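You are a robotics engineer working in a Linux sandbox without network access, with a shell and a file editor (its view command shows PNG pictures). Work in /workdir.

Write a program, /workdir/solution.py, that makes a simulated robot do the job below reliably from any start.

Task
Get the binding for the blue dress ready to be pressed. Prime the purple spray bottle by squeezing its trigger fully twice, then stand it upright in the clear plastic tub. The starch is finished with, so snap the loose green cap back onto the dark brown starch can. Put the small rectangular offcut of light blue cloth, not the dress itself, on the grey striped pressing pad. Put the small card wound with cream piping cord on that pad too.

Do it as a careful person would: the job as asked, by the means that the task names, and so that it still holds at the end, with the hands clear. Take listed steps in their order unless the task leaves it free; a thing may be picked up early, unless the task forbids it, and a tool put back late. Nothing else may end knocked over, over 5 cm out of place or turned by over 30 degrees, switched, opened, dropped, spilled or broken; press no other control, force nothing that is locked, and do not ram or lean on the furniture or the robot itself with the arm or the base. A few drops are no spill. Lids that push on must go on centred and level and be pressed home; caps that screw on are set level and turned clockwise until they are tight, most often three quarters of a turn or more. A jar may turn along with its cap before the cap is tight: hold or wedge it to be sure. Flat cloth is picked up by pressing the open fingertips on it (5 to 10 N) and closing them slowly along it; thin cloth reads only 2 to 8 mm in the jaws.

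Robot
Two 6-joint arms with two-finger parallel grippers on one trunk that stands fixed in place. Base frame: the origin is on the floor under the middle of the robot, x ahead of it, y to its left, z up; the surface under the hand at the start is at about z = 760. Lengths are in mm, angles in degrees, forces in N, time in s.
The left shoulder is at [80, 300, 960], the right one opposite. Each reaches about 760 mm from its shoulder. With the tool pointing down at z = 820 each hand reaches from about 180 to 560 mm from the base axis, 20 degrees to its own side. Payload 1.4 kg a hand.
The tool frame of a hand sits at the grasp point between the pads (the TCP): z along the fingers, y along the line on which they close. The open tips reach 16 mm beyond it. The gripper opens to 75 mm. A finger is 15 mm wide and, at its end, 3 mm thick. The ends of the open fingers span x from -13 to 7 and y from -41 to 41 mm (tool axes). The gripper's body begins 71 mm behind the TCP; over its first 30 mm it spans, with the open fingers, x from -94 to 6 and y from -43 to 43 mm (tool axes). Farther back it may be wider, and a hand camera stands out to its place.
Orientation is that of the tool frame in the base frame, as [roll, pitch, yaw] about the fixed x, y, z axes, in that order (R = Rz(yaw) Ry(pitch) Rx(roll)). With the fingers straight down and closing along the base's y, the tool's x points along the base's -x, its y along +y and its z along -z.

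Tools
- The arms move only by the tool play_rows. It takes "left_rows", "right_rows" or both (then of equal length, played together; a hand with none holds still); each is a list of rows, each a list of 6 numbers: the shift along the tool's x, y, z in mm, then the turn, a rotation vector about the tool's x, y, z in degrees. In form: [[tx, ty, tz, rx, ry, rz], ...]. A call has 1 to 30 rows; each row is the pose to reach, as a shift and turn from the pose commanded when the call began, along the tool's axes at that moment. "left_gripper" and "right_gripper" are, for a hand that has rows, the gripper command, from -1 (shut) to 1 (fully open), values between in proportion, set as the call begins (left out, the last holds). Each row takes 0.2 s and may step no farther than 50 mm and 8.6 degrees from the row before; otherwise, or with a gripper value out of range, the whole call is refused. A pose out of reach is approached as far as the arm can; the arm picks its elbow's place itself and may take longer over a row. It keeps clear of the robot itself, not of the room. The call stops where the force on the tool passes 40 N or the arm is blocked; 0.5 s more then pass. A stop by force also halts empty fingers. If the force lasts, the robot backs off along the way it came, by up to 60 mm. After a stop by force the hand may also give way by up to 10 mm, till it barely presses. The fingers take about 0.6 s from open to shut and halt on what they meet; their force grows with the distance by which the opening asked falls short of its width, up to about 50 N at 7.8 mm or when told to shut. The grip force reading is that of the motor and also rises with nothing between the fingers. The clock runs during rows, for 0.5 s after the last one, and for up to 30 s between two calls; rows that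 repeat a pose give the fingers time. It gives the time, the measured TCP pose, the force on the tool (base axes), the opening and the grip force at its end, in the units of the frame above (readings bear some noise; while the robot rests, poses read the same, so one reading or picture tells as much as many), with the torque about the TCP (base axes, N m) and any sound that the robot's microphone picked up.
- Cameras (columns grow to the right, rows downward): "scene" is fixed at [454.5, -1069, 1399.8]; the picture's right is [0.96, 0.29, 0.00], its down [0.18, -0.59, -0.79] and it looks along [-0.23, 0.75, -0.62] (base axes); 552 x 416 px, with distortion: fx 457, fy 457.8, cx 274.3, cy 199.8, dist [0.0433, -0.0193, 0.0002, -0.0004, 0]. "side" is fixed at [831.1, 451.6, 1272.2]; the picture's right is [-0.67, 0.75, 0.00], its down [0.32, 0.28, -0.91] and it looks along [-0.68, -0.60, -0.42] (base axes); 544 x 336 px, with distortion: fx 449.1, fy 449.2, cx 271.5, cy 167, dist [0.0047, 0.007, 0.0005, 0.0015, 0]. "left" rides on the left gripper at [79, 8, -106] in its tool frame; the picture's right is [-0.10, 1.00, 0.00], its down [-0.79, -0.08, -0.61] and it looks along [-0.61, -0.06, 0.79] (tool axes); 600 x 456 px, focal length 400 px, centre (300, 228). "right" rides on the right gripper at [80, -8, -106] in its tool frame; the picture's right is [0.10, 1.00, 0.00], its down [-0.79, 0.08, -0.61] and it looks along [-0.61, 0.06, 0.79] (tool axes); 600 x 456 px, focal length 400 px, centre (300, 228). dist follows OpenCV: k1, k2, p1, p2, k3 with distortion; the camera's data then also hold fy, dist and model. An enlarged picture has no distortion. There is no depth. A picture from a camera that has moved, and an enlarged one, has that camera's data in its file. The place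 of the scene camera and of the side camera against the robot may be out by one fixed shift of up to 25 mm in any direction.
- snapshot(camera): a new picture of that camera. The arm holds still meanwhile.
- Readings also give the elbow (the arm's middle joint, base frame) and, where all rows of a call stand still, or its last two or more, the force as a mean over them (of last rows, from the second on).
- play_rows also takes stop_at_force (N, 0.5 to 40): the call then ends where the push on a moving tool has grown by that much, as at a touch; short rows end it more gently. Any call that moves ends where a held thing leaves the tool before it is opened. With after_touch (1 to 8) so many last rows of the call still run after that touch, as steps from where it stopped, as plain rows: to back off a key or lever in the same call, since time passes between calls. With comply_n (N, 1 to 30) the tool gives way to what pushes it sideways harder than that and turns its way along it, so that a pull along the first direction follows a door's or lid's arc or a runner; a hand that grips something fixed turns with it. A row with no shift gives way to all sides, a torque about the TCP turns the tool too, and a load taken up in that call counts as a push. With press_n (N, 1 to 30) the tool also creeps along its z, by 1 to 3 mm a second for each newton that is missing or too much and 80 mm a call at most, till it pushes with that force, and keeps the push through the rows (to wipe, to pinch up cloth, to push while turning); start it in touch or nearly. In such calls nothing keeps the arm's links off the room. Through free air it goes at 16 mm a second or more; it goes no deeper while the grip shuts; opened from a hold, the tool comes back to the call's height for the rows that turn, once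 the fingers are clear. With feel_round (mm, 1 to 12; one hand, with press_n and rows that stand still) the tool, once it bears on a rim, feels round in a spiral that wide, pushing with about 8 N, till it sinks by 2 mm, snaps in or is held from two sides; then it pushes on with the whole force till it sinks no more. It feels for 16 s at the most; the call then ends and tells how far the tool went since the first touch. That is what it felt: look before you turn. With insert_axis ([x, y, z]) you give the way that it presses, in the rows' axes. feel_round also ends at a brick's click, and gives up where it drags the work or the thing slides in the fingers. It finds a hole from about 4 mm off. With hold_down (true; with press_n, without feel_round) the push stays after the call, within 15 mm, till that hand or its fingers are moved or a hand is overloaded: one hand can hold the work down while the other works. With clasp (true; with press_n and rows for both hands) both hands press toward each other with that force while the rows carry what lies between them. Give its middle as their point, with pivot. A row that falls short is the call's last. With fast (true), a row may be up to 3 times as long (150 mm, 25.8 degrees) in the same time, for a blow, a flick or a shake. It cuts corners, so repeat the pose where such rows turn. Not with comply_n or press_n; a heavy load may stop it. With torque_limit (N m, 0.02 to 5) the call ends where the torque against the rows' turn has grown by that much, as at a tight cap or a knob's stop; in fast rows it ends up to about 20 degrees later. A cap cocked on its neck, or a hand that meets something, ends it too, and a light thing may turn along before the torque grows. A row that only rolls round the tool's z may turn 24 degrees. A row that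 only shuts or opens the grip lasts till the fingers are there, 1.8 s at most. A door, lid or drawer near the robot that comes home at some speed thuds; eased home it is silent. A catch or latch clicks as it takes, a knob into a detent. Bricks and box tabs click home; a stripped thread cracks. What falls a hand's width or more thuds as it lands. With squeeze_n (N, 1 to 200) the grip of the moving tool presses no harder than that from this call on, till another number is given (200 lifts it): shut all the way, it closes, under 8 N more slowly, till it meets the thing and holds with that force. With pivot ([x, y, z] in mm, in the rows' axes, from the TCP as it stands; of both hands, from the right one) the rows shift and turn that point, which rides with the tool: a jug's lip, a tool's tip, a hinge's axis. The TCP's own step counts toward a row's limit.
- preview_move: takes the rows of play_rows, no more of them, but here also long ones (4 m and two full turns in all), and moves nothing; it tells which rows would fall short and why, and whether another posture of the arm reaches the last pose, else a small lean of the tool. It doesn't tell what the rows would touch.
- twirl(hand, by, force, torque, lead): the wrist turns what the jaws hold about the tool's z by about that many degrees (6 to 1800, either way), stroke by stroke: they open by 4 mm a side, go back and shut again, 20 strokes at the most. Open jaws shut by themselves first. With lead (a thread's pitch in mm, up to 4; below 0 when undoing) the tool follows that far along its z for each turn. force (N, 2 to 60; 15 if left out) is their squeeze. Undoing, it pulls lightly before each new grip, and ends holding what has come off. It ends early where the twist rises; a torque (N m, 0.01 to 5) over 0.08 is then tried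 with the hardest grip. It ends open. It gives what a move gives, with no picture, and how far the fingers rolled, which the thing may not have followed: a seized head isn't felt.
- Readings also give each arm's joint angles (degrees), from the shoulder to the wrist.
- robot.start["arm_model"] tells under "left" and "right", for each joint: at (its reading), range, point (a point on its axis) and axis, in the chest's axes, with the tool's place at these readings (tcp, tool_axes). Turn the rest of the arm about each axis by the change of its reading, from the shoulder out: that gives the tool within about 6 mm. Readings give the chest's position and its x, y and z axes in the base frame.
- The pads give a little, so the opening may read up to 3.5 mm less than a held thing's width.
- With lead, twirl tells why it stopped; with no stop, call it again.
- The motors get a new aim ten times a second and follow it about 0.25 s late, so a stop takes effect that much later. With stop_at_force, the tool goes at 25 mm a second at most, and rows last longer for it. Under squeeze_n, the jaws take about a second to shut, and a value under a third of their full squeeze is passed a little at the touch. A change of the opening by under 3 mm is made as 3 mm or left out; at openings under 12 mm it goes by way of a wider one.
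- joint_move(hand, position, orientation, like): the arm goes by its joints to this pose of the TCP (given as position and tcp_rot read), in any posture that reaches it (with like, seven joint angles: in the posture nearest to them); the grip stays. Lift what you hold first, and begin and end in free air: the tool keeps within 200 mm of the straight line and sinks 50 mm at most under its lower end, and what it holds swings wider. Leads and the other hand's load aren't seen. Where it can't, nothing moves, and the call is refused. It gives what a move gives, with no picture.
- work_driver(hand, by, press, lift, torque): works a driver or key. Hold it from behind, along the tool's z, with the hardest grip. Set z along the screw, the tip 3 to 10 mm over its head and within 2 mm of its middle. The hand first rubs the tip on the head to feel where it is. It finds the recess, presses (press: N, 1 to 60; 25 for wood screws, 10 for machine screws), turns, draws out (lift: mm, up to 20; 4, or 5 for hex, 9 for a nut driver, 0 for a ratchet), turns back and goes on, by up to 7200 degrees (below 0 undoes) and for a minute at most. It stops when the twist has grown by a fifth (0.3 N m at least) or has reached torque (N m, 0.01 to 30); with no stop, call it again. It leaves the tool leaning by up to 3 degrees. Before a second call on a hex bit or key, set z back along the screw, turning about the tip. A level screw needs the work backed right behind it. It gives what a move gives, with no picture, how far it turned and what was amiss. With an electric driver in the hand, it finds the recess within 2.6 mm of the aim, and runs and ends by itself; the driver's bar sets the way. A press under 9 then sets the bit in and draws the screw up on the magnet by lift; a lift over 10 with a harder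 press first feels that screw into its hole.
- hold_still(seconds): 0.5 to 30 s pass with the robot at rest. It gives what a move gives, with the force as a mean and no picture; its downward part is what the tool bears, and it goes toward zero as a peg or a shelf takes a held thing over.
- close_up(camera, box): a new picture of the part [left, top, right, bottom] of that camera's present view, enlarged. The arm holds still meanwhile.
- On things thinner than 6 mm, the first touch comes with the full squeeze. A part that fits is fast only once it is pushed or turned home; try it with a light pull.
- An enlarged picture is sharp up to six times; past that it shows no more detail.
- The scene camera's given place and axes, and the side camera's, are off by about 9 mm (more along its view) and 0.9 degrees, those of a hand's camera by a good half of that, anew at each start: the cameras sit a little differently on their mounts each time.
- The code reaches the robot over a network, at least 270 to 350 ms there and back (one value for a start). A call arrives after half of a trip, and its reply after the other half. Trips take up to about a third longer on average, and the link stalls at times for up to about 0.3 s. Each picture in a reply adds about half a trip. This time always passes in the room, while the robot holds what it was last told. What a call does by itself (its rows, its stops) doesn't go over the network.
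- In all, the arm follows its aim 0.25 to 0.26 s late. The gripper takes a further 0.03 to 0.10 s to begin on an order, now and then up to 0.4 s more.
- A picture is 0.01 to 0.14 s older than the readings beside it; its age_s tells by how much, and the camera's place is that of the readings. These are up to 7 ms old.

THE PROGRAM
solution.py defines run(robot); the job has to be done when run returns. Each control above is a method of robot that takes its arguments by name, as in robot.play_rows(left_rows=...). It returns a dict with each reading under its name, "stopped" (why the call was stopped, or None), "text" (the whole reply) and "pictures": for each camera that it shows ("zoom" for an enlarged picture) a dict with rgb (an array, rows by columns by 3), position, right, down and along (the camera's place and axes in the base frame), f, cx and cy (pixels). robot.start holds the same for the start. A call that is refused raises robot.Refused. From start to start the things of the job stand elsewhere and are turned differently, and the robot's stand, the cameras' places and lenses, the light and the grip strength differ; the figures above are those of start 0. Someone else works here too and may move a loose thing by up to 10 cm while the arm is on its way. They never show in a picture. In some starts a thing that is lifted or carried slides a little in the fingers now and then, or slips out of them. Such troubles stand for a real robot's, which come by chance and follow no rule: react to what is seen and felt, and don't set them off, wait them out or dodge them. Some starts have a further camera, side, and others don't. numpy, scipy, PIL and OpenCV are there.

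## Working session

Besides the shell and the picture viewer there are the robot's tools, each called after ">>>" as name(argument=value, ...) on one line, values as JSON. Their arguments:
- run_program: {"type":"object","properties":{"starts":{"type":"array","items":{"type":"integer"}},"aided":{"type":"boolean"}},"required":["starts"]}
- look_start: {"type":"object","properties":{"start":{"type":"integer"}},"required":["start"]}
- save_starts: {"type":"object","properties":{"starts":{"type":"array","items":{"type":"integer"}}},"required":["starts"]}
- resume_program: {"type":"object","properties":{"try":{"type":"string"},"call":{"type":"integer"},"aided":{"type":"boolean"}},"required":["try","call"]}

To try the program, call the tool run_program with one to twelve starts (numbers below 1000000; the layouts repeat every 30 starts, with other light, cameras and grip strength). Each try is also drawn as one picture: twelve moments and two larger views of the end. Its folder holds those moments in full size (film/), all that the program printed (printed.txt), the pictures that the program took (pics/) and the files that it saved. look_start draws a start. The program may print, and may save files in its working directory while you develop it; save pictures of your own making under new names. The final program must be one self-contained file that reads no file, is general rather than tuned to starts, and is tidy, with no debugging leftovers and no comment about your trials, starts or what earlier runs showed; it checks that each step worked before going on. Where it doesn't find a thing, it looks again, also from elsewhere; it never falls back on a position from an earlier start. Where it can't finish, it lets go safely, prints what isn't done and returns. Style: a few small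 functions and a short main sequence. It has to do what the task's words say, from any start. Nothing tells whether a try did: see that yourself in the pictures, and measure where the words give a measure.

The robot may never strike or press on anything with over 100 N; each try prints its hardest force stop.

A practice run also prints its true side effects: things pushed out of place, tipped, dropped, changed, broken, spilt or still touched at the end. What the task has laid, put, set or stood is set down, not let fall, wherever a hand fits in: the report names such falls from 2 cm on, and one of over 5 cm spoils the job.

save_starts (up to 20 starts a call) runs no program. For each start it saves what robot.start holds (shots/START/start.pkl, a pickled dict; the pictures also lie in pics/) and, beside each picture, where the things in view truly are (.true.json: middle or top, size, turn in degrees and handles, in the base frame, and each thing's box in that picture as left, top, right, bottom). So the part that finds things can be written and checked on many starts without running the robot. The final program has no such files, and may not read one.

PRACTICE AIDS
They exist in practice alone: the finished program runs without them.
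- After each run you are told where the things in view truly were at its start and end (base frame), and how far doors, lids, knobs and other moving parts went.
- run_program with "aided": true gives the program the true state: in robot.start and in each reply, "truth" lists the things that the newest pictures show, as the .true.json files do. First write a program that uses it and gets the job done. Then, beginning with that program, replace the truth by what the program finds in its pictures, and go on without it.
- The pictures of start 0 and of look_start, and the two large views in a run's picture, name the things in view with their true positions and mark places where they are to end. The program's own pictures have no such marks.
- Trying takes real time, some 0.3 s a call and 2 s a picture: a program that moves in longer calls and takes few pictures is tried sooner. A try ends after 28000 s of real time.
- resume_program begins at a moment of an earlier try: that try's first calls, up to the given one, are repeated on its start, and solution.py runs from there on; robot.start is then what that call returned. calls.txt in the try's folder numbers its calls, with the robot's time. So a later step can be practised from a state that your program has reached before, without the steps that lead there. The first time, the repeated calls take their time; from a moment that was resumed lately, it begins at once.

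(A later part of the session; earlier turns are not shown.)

```bash
cd /workdir/dev; cat src/75_find.py src/78_look.py; cat x_dbg.py mk.py ed.py lt.sh lg.sh pf.sh
```

```text
# ---------------------------------------------------------------- finding the things

MAP_STEP = 4
MAP = np.stack(np.meshgrid(np.arange(-140., 840, MAP_STEP), np.arange(-820., 560, MAP_STEP), [TABLE]), -1)[:, :, 0]
# What gives a thing away: the size of a patch, and colours, each at a height and a distance from its axis.
SIGNS = {
    "bottle": ((20, 20), [("purple", 8, 0), ("purple", 70, 0), ("purple", 115, 0)]),
    "can": ((12, 12), [("green", 90, 26), ("brown", 72, 26), ("brown", 10, 26), ("white", 108, 0)]),
    "cap": ((40, 40), [("green", 4, 0), ("green", 30, 0)]),
    "card": ((64, 60), [("cream", 10, 0), ("cream", 22, 0)]),
    "pad": ((360, 290), [("pale", 20, 0)]),
    "tub": ((124, 84), [("pale", 4, 0), ("pale", 45, 0)]),
}
IN_SHADOW = {"card": 12}  # the height below which a thing is too dark to show its colour
MISTAKEN_TURNS = {"bottle": 180, "card": 90, "pad": 90}
# The share of its outline that has to lie on edges for a thing to count as seen.
CONVINCING = {"bottle": 0.42, "can": 0.25, "cap": 0.45, "card": 0.45, "pad": 0.3, "tub": 0.5}
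# How far a fit may shift and turn a thing: on the table, as one nearby camera sees it there, and in the fingers.
STANDING = np.array([30, 30, 1.5, 0.2, 0.2, 20])
NEARBY = np.array([15, 15, 3, 0.7, 0.7, 15])
HELD = np.array([1, 1, 4, 1, 1, 4])


def inset(pad, points):
    """How far inside the pad's edges these points lie."""
    return (OUTLINES["pad"].high - np.abs(apply(inverse(pad), points)))[..., :2].min(-1)


def ground(things, point):
    """The height of what a thing rests on at this place."""
    if "tub" in things and (np.abs(apply(inverse(things["tub"]), point)) < OUTLINES["tub"].high - 10)[:2].all():
        return TABLE + TUB_FLOOR
    return TABLE + PAD_HEIGHT * ("pad" in things and inset(things["pad"], point) > 0)


def unhidden(view, others, z):
    """Where the view is not blocked by the robot or by those other things that reach above the height z."""
    blocked = ~view.free
    for name, pose in others.items():
        if apply(pose, OUTLINES[name].points)[:, 2].max() > TABLE + z + 18:
            blocked = blocked | view.silhouette(name, pose)
    return ~grow(blocked, 2)


def evidence(views, others, colour, z, radius=0):
    """For each place on the table, how well the views agree (-1 to 1) that this colour shows z above it."""
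    total, count = 0, 0.5
    for view in views:
        towards = (place(view.pose) - MAP) * (1, 1, 0)
        away = length(towards) + 1
        pixels = view.project(MAP + z * UP + radius * towards / away[..., None])
        seen = sample(unhidden(view, others, z), pixels) * (away < 2.2 * (view.pose[2, 3] - TABLE))
        total, count = total + seen * (2 * sample(view.mask(colour), pixels) - 1), count + seen
    return total / count


def stencil(size, yaw):
    """A filter for the map that answers to a rectangle of this size with nothing like it around."""
    span = np.arange(-(n := int(length(size) / 2 / MAP_STEP) + 8), n + 1) * MAP_STEP
    beyond = (np.abs(np.dstack(np.meshgrid(span, span)) @ turn("z", yaw)[:2, :2]) - np.divide(size, 2)).max(2)
    inside, around = beyond < 0, (beyond > 4) & (beyond < 22)
    return inside / inside.sum() - around / around.sum() * (0.7 if size[0] > 30 else 0)


def resemblance(name, pose, views):
    """How well the middles of a thing's parts show their colours."""
    total = 0
    for part, view in itertools.product(SHAPES[name], views):
        pixels = view.project(apply(pose, (part.points + part.points.mean(0)) / 2))
        total += (sample(view.mask(part.colour), pixels) * sample(view.free, pixels)).mean()
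    return total


def guesses(name, views, others):
    """The poses in which the thing most likely stands."""
    size, signs = SIGNS[name]
    agreed = sum(evidence(views, others, *sign) for sign in signs) / len(signs)
    yaws = range(0, 180 if size[0] != size[1] else 1, 6)
    scores = np.array([cv2.filter2D(agreed, -1, stencil(size, yaw), borderType=cv2.BORDER_CONSTANT) for yaw in yaws])
    if name == "tub" and "pad" in others:
        scores[:, inset(others["pad"], MAP) > 0] = -9
    for _ in range(3):
        k, row, column = np.unravel_index(scores.argmax(), scores.shape)
        pose = shift(*MAP[row, column, :2], ground(others, MAP[row, column])) @ turn("z", yaws[k])
        scores[:, length(MAP - MAP[row, column]) < 40] = -9
        if name == "bottle":
            pose = max((pose @ turn("z", yaw) for yaw in range(0, 360, 10)), key=lambda p: resemblance(name, p, views))
        yield pose
        if name in MISTAKEN_TURNS:
            yield pose @ turn("z", MISTAKEN_TURNS[name])


def outline(view, name, pose, others):
    """For each part, its colour, the points of its outline that should show, and the outward directions there."""
    eye = place(view.pose)
    for part in SHAPES[name]:
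        corners = apply(pose, part.points)
        if part.colour is None or apply(inverse(view.pose), corners)[:, 2].min() < 25:
            continue
        corners = corners[cv2.convexHull(np.float32(view.project(corners)), returnPoints=False)[:, 0]]
        sides = np.roll(corners, -1, 0) - corners
        seen = view.project(corners + sides) - view.project(corners)
        way = np.r_[0, np.cumsum(length(seen))]
        marks = np.interp(np.arange(0, way[-1] - 0.1, max(5, way[-1] / 120)), way, np.arange(len(way)))
        k = marks.astype(int)
        points = corners[k] + sides[k] * (marks - k)[:, None]
        outward = seen[k, ::-1] * (1, -1) / length(seen[k])[:, None]
        shows = (sample(view.free, view.project(points)[:, None] + outward[:, None] * [[-5], [0], [5]]) > 0.99).all(1)
        shows &= points[:, 2] > pose[2, 3] + IN_SHADOW.get(name, -math.inf)
        points, outward = points[shows], outward[shows]
        beyond = points + 2.5 * outward @ view.pose[:3, :2].T
        shows = np.ones(len(points), bool)
        for thing, at in {**others, name: pose}.items():
            origin, ends = apply(inverse(at), eye), apply(inverse(at), beyond)
            if np.isfinite(OUTLINES[thing].entry(origin, ends)).any():
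                for piece in set(SHAPES[thing]) - {part}:
                    shows &= piece.entry(origin, ends) > (1e9 if piece.colour == part.colour else 0.995)
        if shows.any():
            yield part.colour, points[shows], outward[shows]


def edge_offsets(view, colour, pixels, outward, search):
    """How far outward from each pixel the colour ends; not a number where no such edge is near."""
    steps = np.arange(-search - 3, search + 4)
    lines = pixels[:, None] + outward[:, None] * steps[:, None]
    mask, rgb, free = (sample(image, lines) for image in (view.mask(colour), view.rgb, view.free))
    drop = (mask[:, :-6] + mask[:, 1:-5] - mask[:, 5:-1] - mask[:, 6:]) / 2 * free[:, :-6] * free[:, 6:]
    slope = length(rgb[:, 2:] - rgb[:, :-2])
    k = (drop * np.sqrt(slope[:, 2:-2]) * (1 - 0.4 * np.abs(steps[3:-3]) / search)).argmax(1)
    rows = np.arange(len(k))
    before, at, after = (slope[rows, k + j] for j in (1, 2, 3))
    fine = np.clip((after - before) / np.maximum(4 * at - 2 * before - 2 * after, 1), -0.7, 0.7)
    return np.where(drop[rows, k] > 0.35, k - search + fine, np.nan)


class Edges:
    """The edges that the views show near a thing's outline, search being the distance to look within."""

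    def __init__(self, name, pose, views, others, search):
        self.found, self.count = [], 0
        for view in views:
            # The unit of distance in this picture: close by, the shapes' own errors show as more than a pixel.
            unit = math.hypot(0.8, 0.6 * view.focal / length(middle(name, pose) - place(view.pose)))
            for colour, points, outward in outline(view, name, pose, others):
                pixels = view.project(points)
                offsets = edge_offsets(view, colour, pixels, outward, round(search * unit))
                goals, seen = pixels + outward * offsets[:, None], np.isfinite(offsets)
                self.count += len(points)
                if seen.any():
                    self.found.append((view, apply(inverse(pose), points[seen]), outward[seen] / unit, goals[seen]))

    def misses(self, pose):
        return np.concatenate([[], *(((view.project(apply(pose, points)) - goals) * outward).sum(1)
                                     for view, points, outward, goals in self.found)])


def fit(name, pose, views, others, freedoms=STANDING, searches=(20, 12, 6, 4)):
    """Draw a thing's outline onto the edges in the views. Gives its pose, how many points agree, and of how many."""
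    start, pivot, change = pose, shift(*middle(name, pose)), np.zeros(6)
    spin = np.r_[0, 0, 0, pose[:3, 2]] * (name in ROUND)

    def posed(change):
        row = change * freedoms
        return pivot @ from_row(row - spin * (spin @ row)) @ inverse(pivot) @ start

    for search in searches:
        edges = Edges(name, pose, views, others, search)
        for tolerance in (search, search / 2, search / 4):
            miss = edges.misses(posed(change))
            slopes = np.array([edges.misses(posed(change + 1e-3 * step)) - miss for step in np.eye(6)]) / 1e-3
            weighted = slopes / (1 + (miss / tolerance) ** 2) / max(10, len(miss) / 20)
            change -= np.linalg.solve(weighted @ slopes.T + np.eye(6), weighted @ miss + change)
        pose = posed(change)
    return pose, int((np.abs(edges.misses(pose)) < 2.5).sum()), edges.count


def search(name, views, others, last=None):
    """The thing's pose, or None if the views do not show it. last is where it was before."""
    starts = [*([] if last is None else [last]), *guesses(name, views, others)]
    fits = [(*fit(name, start, views, others), start) for start in starts]
    pose, agree, count, start = max(fits, key=lambda found: found[1] / (found[2] + 30))
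    if last is not None and name != "bottle":
        twist = to_row(inverse(pose) @ last)[5]
        pose = pose @ turn("z", twist if name in ROUND else twist - wrap(twist, 180))
    return shift(z=start[2, 3] - pose[2, 3]) @ upright(pose) if agree > CONVINCING[name] * (count + 20) else None


def search_offcut(views, others):
    """Points that cover the offcut: the light blue patch that is small and seen all round. None if there is none."""
    on_pad = inset(others["pad"], MAP) > 0
    blue = np.where(on_pad, *(evidence(views, others, "blue", z) for z in (PAD_HEIGHT + 2, 2)))
    count, labels = cv2.connectedComponents(np.uint8(grow(grow(blue > 0.2, -1), 1)))
    patches = [labels == k for k in range(1, count) if 2500 < (labels == k).sum() * MAP_STEP ** 2 < 24000]
    patches = [patch for patch in patches if (blue[grow(patch, 3) & ~grow(patch, 1)] < -0.2).mean() > 0.8]
    return (MAP + on_pad[..., None] * PAD_HEIGHT * UP)[max(patches, key=np.sum)] if patches else None


# ---------------------------------------------------------------- looking

def view_of(room, arm, target, distance, wrist=None, unlike=()):
    """Move the arm's camera over the target; a list with the view from there, empty if there is no such place."""
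    joints = outlook(room, arm, target, distance, wrist, [place(view.pose) for view in unlike])
    if joints is None:
        return []
    if arm.opening > 5 and room.clearance(arm, arm.joints, 0) > 15:
        arm.set_grip(0, 10)
    try:
        room.travel(arm, joints)
    except Trouble:
        return []
    return [View(room, arm)]


def spot(room, name, views):
    """Search the views for a thing and note where it is; False if they do not show it."""
    if name == "offcut":
        found = search_offcut(views, room.poses)
        room.offcut = room.offcut if found is None else found
    else:
        found = search(name, views, room.besides(name), room.poses.get(name))
        room.poses.update({} if found is None else {name: found})
    return found is not None


def whereabouts(room, name):
    return room.offcut.mean(0) if name == "offcut" else middle(name, room.poses[name])


def look_closer(room, target, distance, views, count):
    """Views of the target unlike those that there are, by the nearest free hand that can get one."""
    new = []
    for arm in sorted((arm for arm in room.arms if not arm.load), key=lambda arm: length(target - arm.base)):
        while len(new) < count and (view := view_of(room, arm, target, distance, unlike=[*views, *new])):
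            new += view
    return new


def locate(room, name, around=None):
    """Look for a thing where it was last, then in wider and wider circles. Gives the views."""
    around = whereabouts(room, name) if around is None else around
    floor, views = room.floor, []
    room.floor = max(floor, TABLE + (OUTLINES[name].high[2] if name in OUTLINES else 0))
    try:
        for radius, angle in [(0, 0), (0, 0), *itertools.product((150, 300), (90, 270, 0, 180))]:
            target = around + apply(turn("z", heading(around) + angle), (radius, 0, 0))
            views += look_closer(room, target, 330 if name in ROUND else 420, views, 1 if radius else 2)
            if views and spot(room, name, views):
                return views
    finally:
        room.floor = floor
    raise Trouble(f"the {name} was not found")


def middle_of_work(views):
    """Roughly where the purple bottle stands, or straight ahead if no view shows it."""
    found = [view.on_level(np.argwhere(grow((view.mask("purple") > 0.5) & view.free, -4))[:, ::-1], TABLE + 60)
             for view in views]
    found = np.vstack(found)
    found = found[length(found[:, :2]) < 700]
    return turn("z", np.clip(heading(np.median(found, axis=0)), -40, 10) if len(found) > 50 else 0)


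def desk_frame(pad):
    """A frame at the pad's near edge, which lies along that of the table."""
    ends = [pad @ turn("z", yaw) @ shift(30 - OUTLINES["pad"].high[0]) for yaw in (0, 180)]
    return min(ends, key=lambda end: length(place(end)[:2]))


def survey(room):
    """Look the table over with both hands, learn the arms' errors from that, and find every thing."""
    views = [View(room, arm, room.robot.start["pictures"][arm.name]) for arm in room.arms]
    tours = ([(25, -20, -50), (15, 20, 50), (-15, 20, -40), (-25, 0, 0), (-5, -20, 40), (5, 0, 0)],
             [(10, 20, 50), (0, -20, -50), (-30, -20, 40), (-42, 0, 0), (-20, 20, -40), (-10, 0, 0)])
    for arm, tour in zip(room.arms, tours):
        for angle, *wrist in tour:
            target = apply(middle_of_work(views) @ turn("z", angle), (470, 0, TABLE))
            views += view_of(room, arm, target, 400, wrist)
        arm.cast = balance([view for view in views if view.arm is arm])
    for view in views:
        view.masks.clear()
    calibrate(room.arms, views)
    for name in (*SIGNS, "offcut"):
        if not spot(room, name, views):
            locate(room, name, apply(middle_of_work(views), (470, 0, TABLE)))
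    room.floor, room.desk = TABLE, desk_frame(room.poses["pad"])


def glance(room, arm, name, views=None):
    """The thing's pose as this hand now sees it, errors of the arm included; None if it is no longer there."""
    known = room.poses[name]
    pose, agree, count = fit(name, known, views or [View(room, arm)], room.besides(name), NEARBY, (18, 12, 7, 4))
    before, after = middle(name, known), middle(name, pose)
    if agree < max(0.25, 0.7 * CONVINCING[name]) * (count + 10) or length(after - before) > 16:
        return None
    room.poses[name] = shift(*after[:2]) @ turn("z", to_row(pose @ inverse(known))[5]) @ shift(*-before[:2]) @ known
    return pose


import pickle,traceback,time,functools
np.set_printoptions(precision=1,suppress=True,linewidth=190)
LOG=[];VIEWS=[];ROOM=[];TRUE={}
def say(*a): print(f"{max(x.reply['clock'] for x in ROOM[0].arms):.0f}" if ROOM else '',*a,file=open('log.txt','a'))
def pp(P): return f"{place(P)} y{heading(P[:,0]):.0f} l{lean(P):.1f}"
def note(r):
    for t in r.get('truth',[]):
        if 'centre' in t: TRUE[t['name']]=t
def zoom(room,X,half=130):
    p=room.robot.start['pictures']['scene']; s=apply(inverse(camera_pose(p)),X); u=np.array([p['cx'],p['cy']])+p['f']*s[:2]/s[2]; h=p['f']*half/s[2]
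    note(room.robot.close_up(camera='scene',box=[int(v) for v in np.clip(np.r_[u-h,u+h],0,[551,415]*2)]))
def hook(owner,name,after):
    f=owner[name] if isinstance(owner,dict) else getattr(owner,name)
    @functools.wraps(f)
    def g(*a,**k):
        try: r=f(*a,**k)
        except Trouble as e:
            if not hasattr(e,'said'): e.said=1; say('TROUBLE in',name,e)
            raise
        after(r,*a,**k); return r
    owner.__setitem__(name,g) if isinstance(owner,dict) else setattr(owner,name,g)
G=globals()
def _play(r,self,commands,o):
    LOG.append(dict(hand=self.name,cmd=self.command,known=self.command_known,q=self.motors,tool=self.tool,o=o,r={k:v for k,v in self.reply.items() if k!='truth'}))
    if not r: say('  stop',self.name,self.reply['stopped'][:110])
    for l in self.reply['text'].split('\n'):
        if not l.startswith(('clock','left_','right_','chest','stopped')) and l.strip() and 'joints allow' not in l: say('  ',l[:120])
hook(Arm,'call',_play); hook(Room,'__init__',lambda r,self,robot:ROOM.append(self))
hook(View,'__init__',lambda r,self,room,arm,picture=None:VIEWS.append(dict(hand=arm.name,pose=self.pose,joints=self.joints,tool=arm.tool,cast=arm.cast,free=np.packbits(self.free),png=cv2.imencode('.png',self.rgb)[1],poses=dict(room.poses),offcut=room.offcut,load=arm.load,hold=arm.hold,opening=arm.opening)))
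LAST={}
hook(G,'fit',lambda r,*a,**k:LAST.update(fit=r))
hook(G,'glance',lambda r,room,arm,name,view=None:say(f'v{len(VIEWS)-1} glance',arm.name,name,r is not None,*((pp(LAST['fit'][0]),LAST['fit'][1:]) if name!='offcut' else ())))
hook(G,'spot',lambda r,room,name,views,*a:say(f'v{len(VIEWS)-1} spot',name,len(views),r,'' if not r else pp(room.poses[name]) if name!='offcut' else f'{room.offcut.mean(0)} {len(room.offcut)*16}'))
hook(G,'check_hold',lambda r,room,arm,look=None:say(f'v{len(VIEWS)-1} hold',arm.load,arm.opening,place(arm.hold),pp(room.poses[arm.load]),LAST['fit'][1:] if look else ''))
hook(G,'plan_move',lambda r,room,name,*a,**k:say('plan',name,r[0].name,'tilt',round(180-lean(r[2]@r[1].tool)),r[0].reach(room.poses[name]@r[1].tool).round(),pp(r[2])))
hook(Arm,'set_grip',lambda r,self,opening,squeeze=200:(opening==0 and r>1) and say('  grip',r,self.reading('grip_force')))
hook(Arm,'press',lambda r,self,f,j=None:f and say('  press',f,'' if j is None else place(self.tool)-place(self.frames(j)[-1]),self.reading('contact_force'),self.opening))
for n in ('carry','set_down','reach_for','pick_up','locate'): hook(G,n,lambda *a,**k:None)
hook(G,'achieve',lambda r,room,step,*a:say('##',step.__name__,r))
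_pc=press_cap
def press_cap(arm,seat):
    if TRUE:
        View(ROOM[0],arm); R=turn('z',-heading(arm.tool[:,0]))[:3,:3]
        say('TRUE cap-seat',R@(np.array(TRUE['starch can cap']['centre'])-TRUE['starch can']['centre']-(0,0,61)),'belief',R@(place(arm.tool@arm.hold)-place(seat)),'hold',R@(place(arm.tool@arm.hold)-place(arm.tool@inverse(arm.grasp.tool))),{k:v for k,v in TRUE['starch can cap'].items() if k not in('name','centre','size','yaw','box')})
    return _pc(arm,seat)
_survey=survey
def survey(room):
    c=CAL.get(round(float(room.robot.start['pictures']['scene']['position'][0]),1))
    if c:
        for a,e in zip(room.arms,c['arms']): a.offsets,a.mount,a.footing,a.cast=map(np.array,e)
        room.poses={k:np.array(p) for k,p in c['poses'].items()}; room.offcut=np.array(c['offcut']); room.floor=TABLE; room.desk=desk_frame(room.poses['pad'])
    else:
        _survey(room)
        pickle.dump({round(float(room.robot.start['pictures']['scene']['position'][0]),1):dict(arms=[[x.round(6).tolist() for x in (a.offsets,a.mount,a.footing,a.cast)] for a in room.arms],poses={k:p.round(6).tolist() for k,p in room.poses.items()},offcut=room.offcut.tolist())},open('survey.pkl','wb'))
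_run=G.get('run')
def run(robot):
    note(robot.start); _snap=robot.snapshot
    class R:
        def __getattr__(s,n): return getattr(r0,n)
        def snapshot(s,**k): r=_snap(**k); note(r); return r
    r0,robot=robot,R()
    try:
        if 'trial' in G: room=Room(robot); survey(room); trial(room)
        else: _run(robot)
    except Exception: say(traceback.format_exc()[-700:])
    say('end; cpu',round(time.process_time())); pickle.dump(LOG,open('log.pkl','wb')); pickle.dump(VIEWS,open('views.pkl','wb'))
import sys,glob,pickle,numpy as np
src=''.join(open(f).read() for f in sorted(glob.glob('/workdir/dev/src/*.py')))
args=[a for a in sys.argv[1:] if a!='cache']
if args:
    C={}
    if 'cache' in sys.argv:
        for f in sorted(glob.glob('/workdir/runs/*/survey.pkl')):
            if f.split('/')[-2][:3]>'014': C.update(pickle.load(open(f,'rb')))
    src+='\nCAL='+repr(C)+'\n'+''.join(open('/workdir/dev/'+f).read() for f in args)
open('/workdir/solution.py','w').write(src.rstrip()+'\n'); compile(src,'s','exec')
def sub(f,a,b):
    import glob
    if f[:2].isdigit() and len(f)==2: f=glob.glob(f'/workdir/dev/src/{f}_*')[0]
    s=open(f).read(); assert s.count(a)==1,(f,a,s.count(a)); open(f,'w').write(s.replace(a,b))
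def redef(f,name,text):
    import glob,re
    f=glob.glob(f'/workdir/dev/src/{f}_*')[0]; s=open(f).read()
    m=re.search(r'^( *)def '+name+r'\(',s,re.M); ind=m.group(1)
    e=re.search(r'\n\n+(?= {0,%d}\S|\Z)'%len(ind),s[m.start():])
    open(f,'w').write(s[:m.start()]+text.strip('\n')+s[m.start()+e.start():])
for d in /workdir/runs/$1_start*; do echo "== ${d##*start} $(tail -1 $d/printed.txt)"; grep -E 'TROUBLE|False|stop |reach|leant|thud|Error|line [0-9]' $d/log.txt | cut -c1-130 | head -${2:-12}; done
r=$1; shift; for s in "$@"; do echo "== $s"; grep -vE '^\s+(File|~|\^|[a-z])|^Traceback|v13 spot.*True|joints allow' /workdir/runs/${r}_start$s/log.txt | cut -c1-150; done
export OMP_NUM_THREADS=1 OPENBLAS_NUM_THREADS=1
python fake.py "range(0,15)" "$@" > /tmp/a.txt 2>&1 & python fake.py "range(15,30)" "$@" > /tmp/b.txt 2>&1; wait; cat /tmp/a.txt /tmp/b.txt
```

```bash
cd /workdir/dev; cat g6.py lib.py fake.py v5.py cl.py x_t.py; ls /workdir/runs | tail -20
```

```text
from lib import *
import re,sys,os
np.set_printoptions(precision=1)
for run in sys.argv[2:]:
  for d in sorted(glob.glob(f'/workdir/runs/{run}*')):
    V=logged(os.path.basename(d)); H=None; out=[]; n=0
    for k,v in enumerate(V):
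        name=v.d['load']
        if v.d['load'] is None and H and v.d['hand']==H[2]: H=None
        if name!=sys.argv[1]: continue
        if H is None or H[0]!=name: H=(name,v.d['hold'],v.d['hand']); out.append('|')
        if k and np.abs(V[k-1].d['tool']-v.d['tool']).max()<.3: continue
        n+=1
        if n>5: break
        P=v.d['tool']@H[1]
        F=[fit(name,shift(z=-z)@P,[v],{},np.array([1,1,4,1,1,2]),(8,5,3)) for z in (0,6,12,18,24)]
        p,a,c=max(F,key=lambda f:f[1]/(f[2]+10))
        out.append(f"v{k}{middle(name,p)-middle(name,P)} l{lean(p):.0f} {a}/{c}({F[0][1]})")
    print(d[-2:],*out)
import glob
exec(''.join(open(f).read() for f in sorted(glob.glob('/workdir/dev/src/*.py'))))
from common import *
np.set_printoptions(precision=2,suppress=True,linewidth=190)
class Dummy:
    class Refused(Exception): pass
    def __init__(s,start): s.start=start
def survey_of(path):
    d=pickle.load(open(path,'rb')); room=Room(Dummy(d['start']))
    views=[View(room,a,d['start']['pictures'][a.name]) for a in room.arms]
    for l in d['log']:
        a=room.arms[l['hand']=='right']; a.take_in(l['r']); views.append(View(room,a,l['pic']))
    for a in room.arms: a.cast=balance([v for v in views if v.arm is a])
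    return room,views,d
NAMES={'bottle':'small spray bottle','can':'starch can','cap':'starch can cap','card':'card of piping cord','tub':'notions tub','pad':'pressing pad'}
def true_poses(T):
    o={}
    for k,n in NAMES.items():
        t=T[n]; o[k]=shift(*t['centre'][:2],t['foot_top_z'][0])@turn('z',t.get('yaw',0))
        if k=='bottle': o[k]=o[k]@shift(8.7)
    return o
def draw(v,poses,col=(0,255,255),im=None):
    im=v.rgb.copy() if im is None else im
    for k,P in poses.items():
        for part in SHAPES.get(k,[]):
            X=apply(P,part.points)
            if apply(inverse(v.pose),X)[:,2].min()>10:
                cv2.polylines(im,[np.int32(cv2.convexHull(np.float32(v.project(X)))*16)],True,col,1,cv2.LINE_AA,4)
    return im

PAL=dict(purple=(160,0,255),orange=(255,120,0),green=(0,255,0),brown=(255,0,0),blue=(80,140,255),pale=(220,220,220),cream=(255,255,0),table=(60,50,40))
def classes(v): return np.uint8(sum(v.mask(c)[...,None]*np.float32(p) for c,p in PAL.items()).clip(0,255)*v.free[...,None])
def calibrated(s):
    room,views,d=survey_of(f'/workdir/runs/009_start{s}/cal.pkl')
    for a,(o,m,ft) in zip(room.arms,pickle.load(open(f'/workdir/runs/009_start{s}/errs.pkl','rb'))): a.offsets,a.mount,a.footing=o,m,ft
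    for v in views: v.pose=v.locate()
    return room,views,d
def show_fit(v,name,pose,others,size=400,search=5):
    px=v.project(apply(pose,np.vstack([p.points for p in SHAPES[name]]))).clip(0,[600,456]); c=(px.min(0)+px.max(0))/2; h=(px.max(0)-px.min(0)).max()/2+12; k=size/2/h
    im=cv2.warpAffine(np.uint8(255*(v.rgb/255)**.75),np.array([[k,0,size/2-k*c[0]],[0,k,size/2-k*c[1]]]),(size,size),flags=cv2.INTER_CUBIC); n=0
    for col,pts,o in outline(v,name,pose,others):
        p=v.project(pts); off=edge_offsets(v,col,p,o,search)
        for a,b,d in zip(p,o,off):
            n+=1; A=np.int32((a-c)*k+size/2).tolist(); cv2.circle(im,A,1,(0,255,255) if np.isfinite(d) else (255,0,0),-1)
            if np.isfinite(d): cv2.line(im,A,np.int32((a+b*d-c)*k+size/2).tolist(),(255,255,0),1)
    return im,n
def logged(run):
    out=[]
    for d in pickle.load(open(f'/workdir/runs/{run}/views.pkl','rb')):
        v=View.__new__(View); v.d=d; v.rgb=cv2.imdecode(d['png'],1); v.pose=d['pose']; v.free=np.unpackbits(d['free']).reshape(456,600)>0
        v.focal=399.9; v.centre=np.array([299.5,227.5]); v.tints=tints(v.rgb); v.masks={}; v.arm=namedtuple('A','cast name')(d['cast'],d['hand']); out.append(v)
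    return out
def with_survey(run,src=None):
    V=logged(run); s=int(run.split('start')[1]); room=Room(Dummy(load(s%30)))
    for a,v in zip(room.arms,logged(src) if src else V): a.given_mount=inverse(v.d['tool'])@v.d['pose']
    c=list(pickle.load(open(f'/workdir/runs/{src or run}/survey.pkl','rb')).values())[0]
    for a,e in zip(room.arms,c['arms']): a.offsets,a.mount,a.footing,a.cast=map(np.array,e)
    for v in V: v.arm=room.arms[v.d['hand']=='right']; v.joints=v.d['joints']; v.pose=v.locate()
    return room,V
def reloc(v,grains):
    p0=v.pose.copy()
    for S in (10,4):
        g=table_grain(v); P=np.vstack([match_grain(a,g,S) for a in grains])
        if len(P)<15: v.pose=p0; return None
        px=v.project(P[:,1])
        def res(x): v.pose=shift(*place(p0))@from_row(x)@shift(*-place(p0))@p0; return (v.project(P[:,0])-px).ravel()
        r=least_squares(res,np.zeros(6),loss='soft_l1')
    res(r.x); tcp=apply(v.pose@inverse(p0),place(v.d['tool']))-place(v.d['tool']); return r.x,tcp,len(P),np.median(np.abs(r.fun)).round(2)
import glob,time,sys,traceback
exec(open('/workdir/dev/lib.py').read())
np.set_printoptions(precision=0)
class Fake:
    Refused=KeyError
    def __init__(s,n): s.start=load(n); s.r=dict(s.start); s.r['stopped']=None; s.n=0
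    def pose(s,h):
        p=shift(*s.r[h+'_position']); p[:3,:3]=Rotation.from_euler('xyz',s.r[h+'_tcp_rot'],degrees=True).as_matrix(); return p
    def joint_move(s,hand,position,orientation,like): s.r=dict(s.r); s.r['clock']+=1; s.r[hand+'_position']=position; s.r[hand+'_tcp_rot']=orientation; return s.r
    def play_rows(s,**k):
        h='left' if 'left_rows' in k else 'right'; s.n+=len(k[h+'_rows']); p=s.pose(h)@from_row(k[h+'_rows'][-1])
        if h+'_gripper' in k: s.r[h+'_grip_width']=max((k[h+'_gripper']+1)*37.5,W[0] if k.get('squeeze_n')!=10 else 0)
        return s.joint_move(h,place(p),Rotation.from_matrix(p[:3,:3]).as_euler('xyz',degrees=True),0)
W=[0]; OUT=[]
def glance(room,arm,name,view=None): return room.poses[name]
def View(room,arm): return namedtuple('V','pose hide')(arm.tool@arm.mount,lambda *a:0)
def spot(room,name,views,near=None):
    if name=='offcut': c=room.offcut.mean(0); room.offcut=room.offcut-c+min(pad_spots(room,135),key=lambda p:length(p-c))
    return True
Arm.listen=lambda s:'click snap'
def check_hold(room,arm,look=True): room.poses[arm.load]=arm.tool@arm.hold
_rf=reach_for
def reach_for(room,name,planner):
    p=_rf(room,name,planner); W[0]=p[1].width; a=p[0]; OUT.append(f"{name[:3]}{a.name[0].upper()}{180-lean(a.tool):.0f}/g{room.clearance(a,a.joints,None,(name,'table')):.0f}/f{freedom(a.joints):.0f}"); return p
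_cr=carrying_route
def carrying_route(room,arm,*a):
    p=_cr(room,arm,*a)
    if p and a[-1]>100: OUT.append(f"h{max((arm.frames(q)[-1]@arm.hold)[2,3] for q in p)-760:.0f}")
    return p
STIFFNESS=STIFFNESS*1e4
def say(*a): pass
def zoom(*a): pass
def pp(*a): pass
def offcut_in_place(room,arm): W[0]=4; OUT.append(f"clo{arm.name[0].upper()}{180-lean(arm.tool):.0f}/f{freedom(arm.joints):.0f}"); return True
def setup(n):
    room=Room(Fake(n)); T=truth(n); room.poses=true_poses(T); room.floor=TABLE; room.desk=desk_frame(room.poses['pad']); c=np.array(T['blue offcut']['corners'],float)
    room.offcut=MAP[np.array([[cv2.pointPolygonTest(np.float32(c[:,:2]),tuple(p[:2]),False)>0 for p in r] for r in MAP])]; return room
if __name__=='__main__':
  for n in eval(sys.argv[1]):
    room=setup(n); OUT.clear(); t=time.time()
    for step in sys.argv[2:]:
        try: globals()[step](room)
        except Trouble as e:
            OUT.append('!!'+str(e))
            for a in room.arms: a.load=None
    print(n,*OUT,f'{time.time()-t:.0f}s',flush=True)
from lib import *
import sys
ims=[];L=[]
for a in sys.argv[3:]:
    s,ks=a.split(':'); V=logged(f'{sys.argv[1]}_start{s}')
    for k in ks.split(','):
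        if k[0]=='z': ims.append([p for p in runpics(f'{sys.argv[1]}_start{s}') if p['cam'] not in('left','right','scene','side')][int(k[1:])]['rgb'])
        else:
            v=V[int(k.strip('cr'))]; P=dict(v.d['poses'])
            if v.d['load'] in SHAPES: P[v.d['load']]=v.d['tool']@v.d['hold']
            ims.append(classes(v) if 'c' in k else v.rgb if 'r' in k else draw(v,P))
        L.append(f'{s}:{k}')
w=int(sys.argv[2]); save('s.png',sheet(ims,min(len(ims),1800//w),w,int(w*.76),L))
import pickle,sys,numpy as np
np.set_printoptions(precision=1,suppress=True,linewidth=190)
for l in pickle.load(open(f'/workdir/runs/{sys.argv[1]}_start{sys.argv[2]}/log.pkl','rb')):
    r=l['r']; h=l['hand']
    if float(sys.argv[3])<r['clock']<float(sys.argv[4]): print(r['clock'],h[0],l['tool'][:3,3],l['q'].round(),'cmd-read',l['cmd'][:3,3]-r[h+'_position'],r[h+'_contact_force'],r[h+'_grip_width'],'' if l['known'] else 'UNKNOWN',r['stopped'] or '',r.get('heard') or '')
def trial(room):
    cap_can(room)
014_start41
014_start48
014_start57
015_start61
015_start62
015_start63
015_start64
015_start65
015_start66
015_start67
015_start69
015_start70
015_start72
015_start78
015_start87
016_start61
016_start63
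016_start64
016_start67
016_start78
```

```bash
cd /workdir/dev; bash lg.sh 015 67 | head -90; cat /workdir/runs/015_start67/printed.txt
```

```text
== 67
94 v14 glance left bottle True [447.6 132.1 759.4] y-169 l0.3 (212, 259)
99 v15 glance left bottle True [447.1 130.5 758.7] y-170 l0.3 (241, 285)
105    heard: click
105   grip 52.2 28.5
106 v16 glance left bottle True [452.  131.1 759. ] y-168 l0.2 (250, 293)
111    heard: click
111   grip 52.0 27.8
112 v17 glance left bottle True [453.6 132.2 759. ] y-167 l0.4 (237, 294)
130 v19 spot bottle 2 True [453.6 131.  760. ] y-166 l0.0
130 ## prime_bottle True
137 v21 spot tub 2 True [406.4 229.5 760. ] y1 l0.0
137 plan bottle left tilt 30 [-28.  20.  -1. -45. -19. -35.] [406.4 229.5 764. ] y-179 l0.0
145 v22 glance left bottle True [450.8 131.  760. ] y-166 l0.1 (131, 180)
149 v23 glance left bottle True [451.7 132.1 758.9] y-166 l0.0 (179, 236)
156   grip 23.9 35.2
160 v24 hold bottle 23.5 [ 96.2  -0.2 167.9] [403.7 229.5 814.8] y-179 l0.3 (61, 156)
160 v25 glance left tub False [406.4 229.5 760. ] y1 l0.0 (0, 0)
168 v27 spot tub 2 True [413.7 300.8 760. ] y-5 l0.0
175 v28 hold bottle 23.5 [ 96.6  -0.4 168.7] [414.2 299.7 824.8] y175 l0.0 (65, 159)
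175 v29 glance left tub False [413.7 300.8 760. ] y-5 l0.0 (0, 0)
183 v31 spot tub 2 True [413.3 300.6 760. ] y-6 l0.0
197 v31 hold bottle 23.7 [ 96.6  -0.4 168.7] [451.3 300.4 778.8] y173 l5.4 
215 v33 spot bottle 2 False 
225 v35 spot bottle 4 True [404.3 306.4 764. ] y173 l0.0
225 v35 spot tub 4 True [414.1 302.5 760. ] y-5 l0.0
225 ## stow_bottle True
225 plan cap left tilt 10 [-27.  31.  25. -57.  10. -83.] [378.    8.7 866. ] y0 l0.0
236 v36 glance left cap True [338.3  89.8 758.5] y-0 l0.0 (70, 70)
241 v37 glance left cap True [338.4  89.8 757.4] y-0 l0.1 (97, 97)
245   grip 40.2 21.8
248 v38 hold cap 40.2 [-7.  -0.2 24.7] [401.4  53.5 908.1] y-0 l0.2 (48, 48)
248 v39 glance left can True [377.6   8.  758.3] y0 l0.0 (44, 142)
251 v40 hold cap 40.2 [-7.  -0.2 24.7] [399.9  53.9 908. ] y0 l0.6 (48, 48)
251 v40 glance left can True [377.5   7.6 758.3] y0 l0.0 (45, 135)
253 v41 hold cap 40.2 [-7.3 -0.2 24.8] [390.9  29.2 910.6] y-0 l0.2 (33, 33)
253 v41 glance left can True [378.2   8.2 758.2] y0 l0.0 (66, 224)
256 v42 hold cap 40.2 [-7.2 -0.  24.7] [378.4   9.  903.2] y0 l0.3 (26, 26)
256 v42 glance left can False [379.2   7.2 760.5] y0 l0.1 (43, 188)
258 v43 hold cap 43.5 [-6.8 -0.3 24.1] [378.4   8.6 879.3] y0 l0.3 (27, 27)
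258 v43 glance left can False [379.3   6.5 760. ] y0 l0.1 (59, 275)
270   press 3 [-0.1  0.8  0.9] [-1.9  2.1  2.1] 43.7
271   press 6 [0.3 0.9 0.2] [-0.7  0.1  5.5] 43.7
273   press 10 [ 0.   1.4 -0.1] [-0.7  1.8  9.1] 43.7
274    heard: snap
274   press 14 [-0.3  1.8 -0.8] [-4.3  3.2 12.1] 43.7
289 v45 spot cap 2 True [378.1   8.7 863.5] y0 l0.0
289 v45 spot can 2 True [392.4  11.6 760. ] y0 l0.0
296 v47 spot cap 2 True [377.1   9.  863.5] y0 l0.0
296 v47 spot can 2 True [391.2  12.9 760. ] y0 l0.0
296 plan cap left tilt 15 [-44.  33.  -8. -38. -10. -39.] [391.2  12.9 866. ] y-15 l0.0
302 v48 glance left cap True [377.8   8.6 864.2] y0 l0.0 (58, 58)
306 v49 glance left cap True [378.5   8.7 864. ] y0 l0.1 (50, 75)
311   grip 44.4 22.9
314 v50 hold cap 44.2 [ 1.6  0.  18. ] [435.6   1.  909.4] y-15 l1.3 (29, 52)
314 v51 glance left can False [390.2  16.4 760. ] y0 l0.1 (14, 71)
321 v53 spot can 2 False 
327 v55 spot can 4 False 
327 v55 spot can 4 False 
332 v56 spot can 5 False 
335 v57 spot can 6 False 
340 v58 spot can 7 False 
340 v58 spot can 7 False 
346 v59 spot can 8 False 
352 v60 spot can 9 False 
357 v61 spot can 10 False 
357 TROUBLE in locate the can was not found
364 v62 hold cap 44.2 [ 1.6  0.  18. ] [378.2  11.7 873.3] y0 l1.2 (6, 28)
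372 v62 hold cap 44.2 [ 1.6  0.  18. ] [378.    9.5 865.4] y0 l0.2 
389 v64 spot cap 2 True [378.6   9.5 865.5] y0 l0.0
389 v64 spot can 2 True [392.2  11.7 760. ] y0 l0.0
389 plan cap left tilt 15 [-44.  33.  -9. -38. -10. -39.] [392.2  11.7 866. ] y-15 l0.0
395 v65 glance left cap True [378.2   9.6 864.9] y0 l0.0 (61, 61)
399 v66 glance left cap True [378.1   9.5 864.2] y0 l0.1 (53, 78)
404   grip 44.6 22.8
407 v67 hold cap 44.4 [ 0.7  0.  15.5] [422.6   3.5 910.7] y-15 l1.4 (28, 51)
407 v68 glance left can False [399.4   9.5 760.6] y0 l0.1 (18, 131)
415 v70 spot can 2 False 
426 v72 spot can 4 False 
426 v72 spot can 4 False 
431 v73 spot can 5 False 
431 v73 spot can 5 False 
435 v74 spot can 6 False 
435 v74 spot can 6 False 
440 v75 spot can 7 False 
444 v76 spot can 8 False 
452 v77 spot can 9 False 
452 TROUBLE in locate the can was not found
459 v78 hold cap 44.4 [ 9.4  0.7 39.1] [373.7  13.5 850.1] y0 l1.4 (28, 63)
466 v78 hold cap 44.4 [ 9.4  0.7 39.1] [376.4  11.4 857. ] y0 l0.9 
Trouble: the can was not found.
Trouble: the can was not found.
Trouble: no hand can move the cap from where it is.
Trouble: the can was not found.
Not done: capping the starch can.
```

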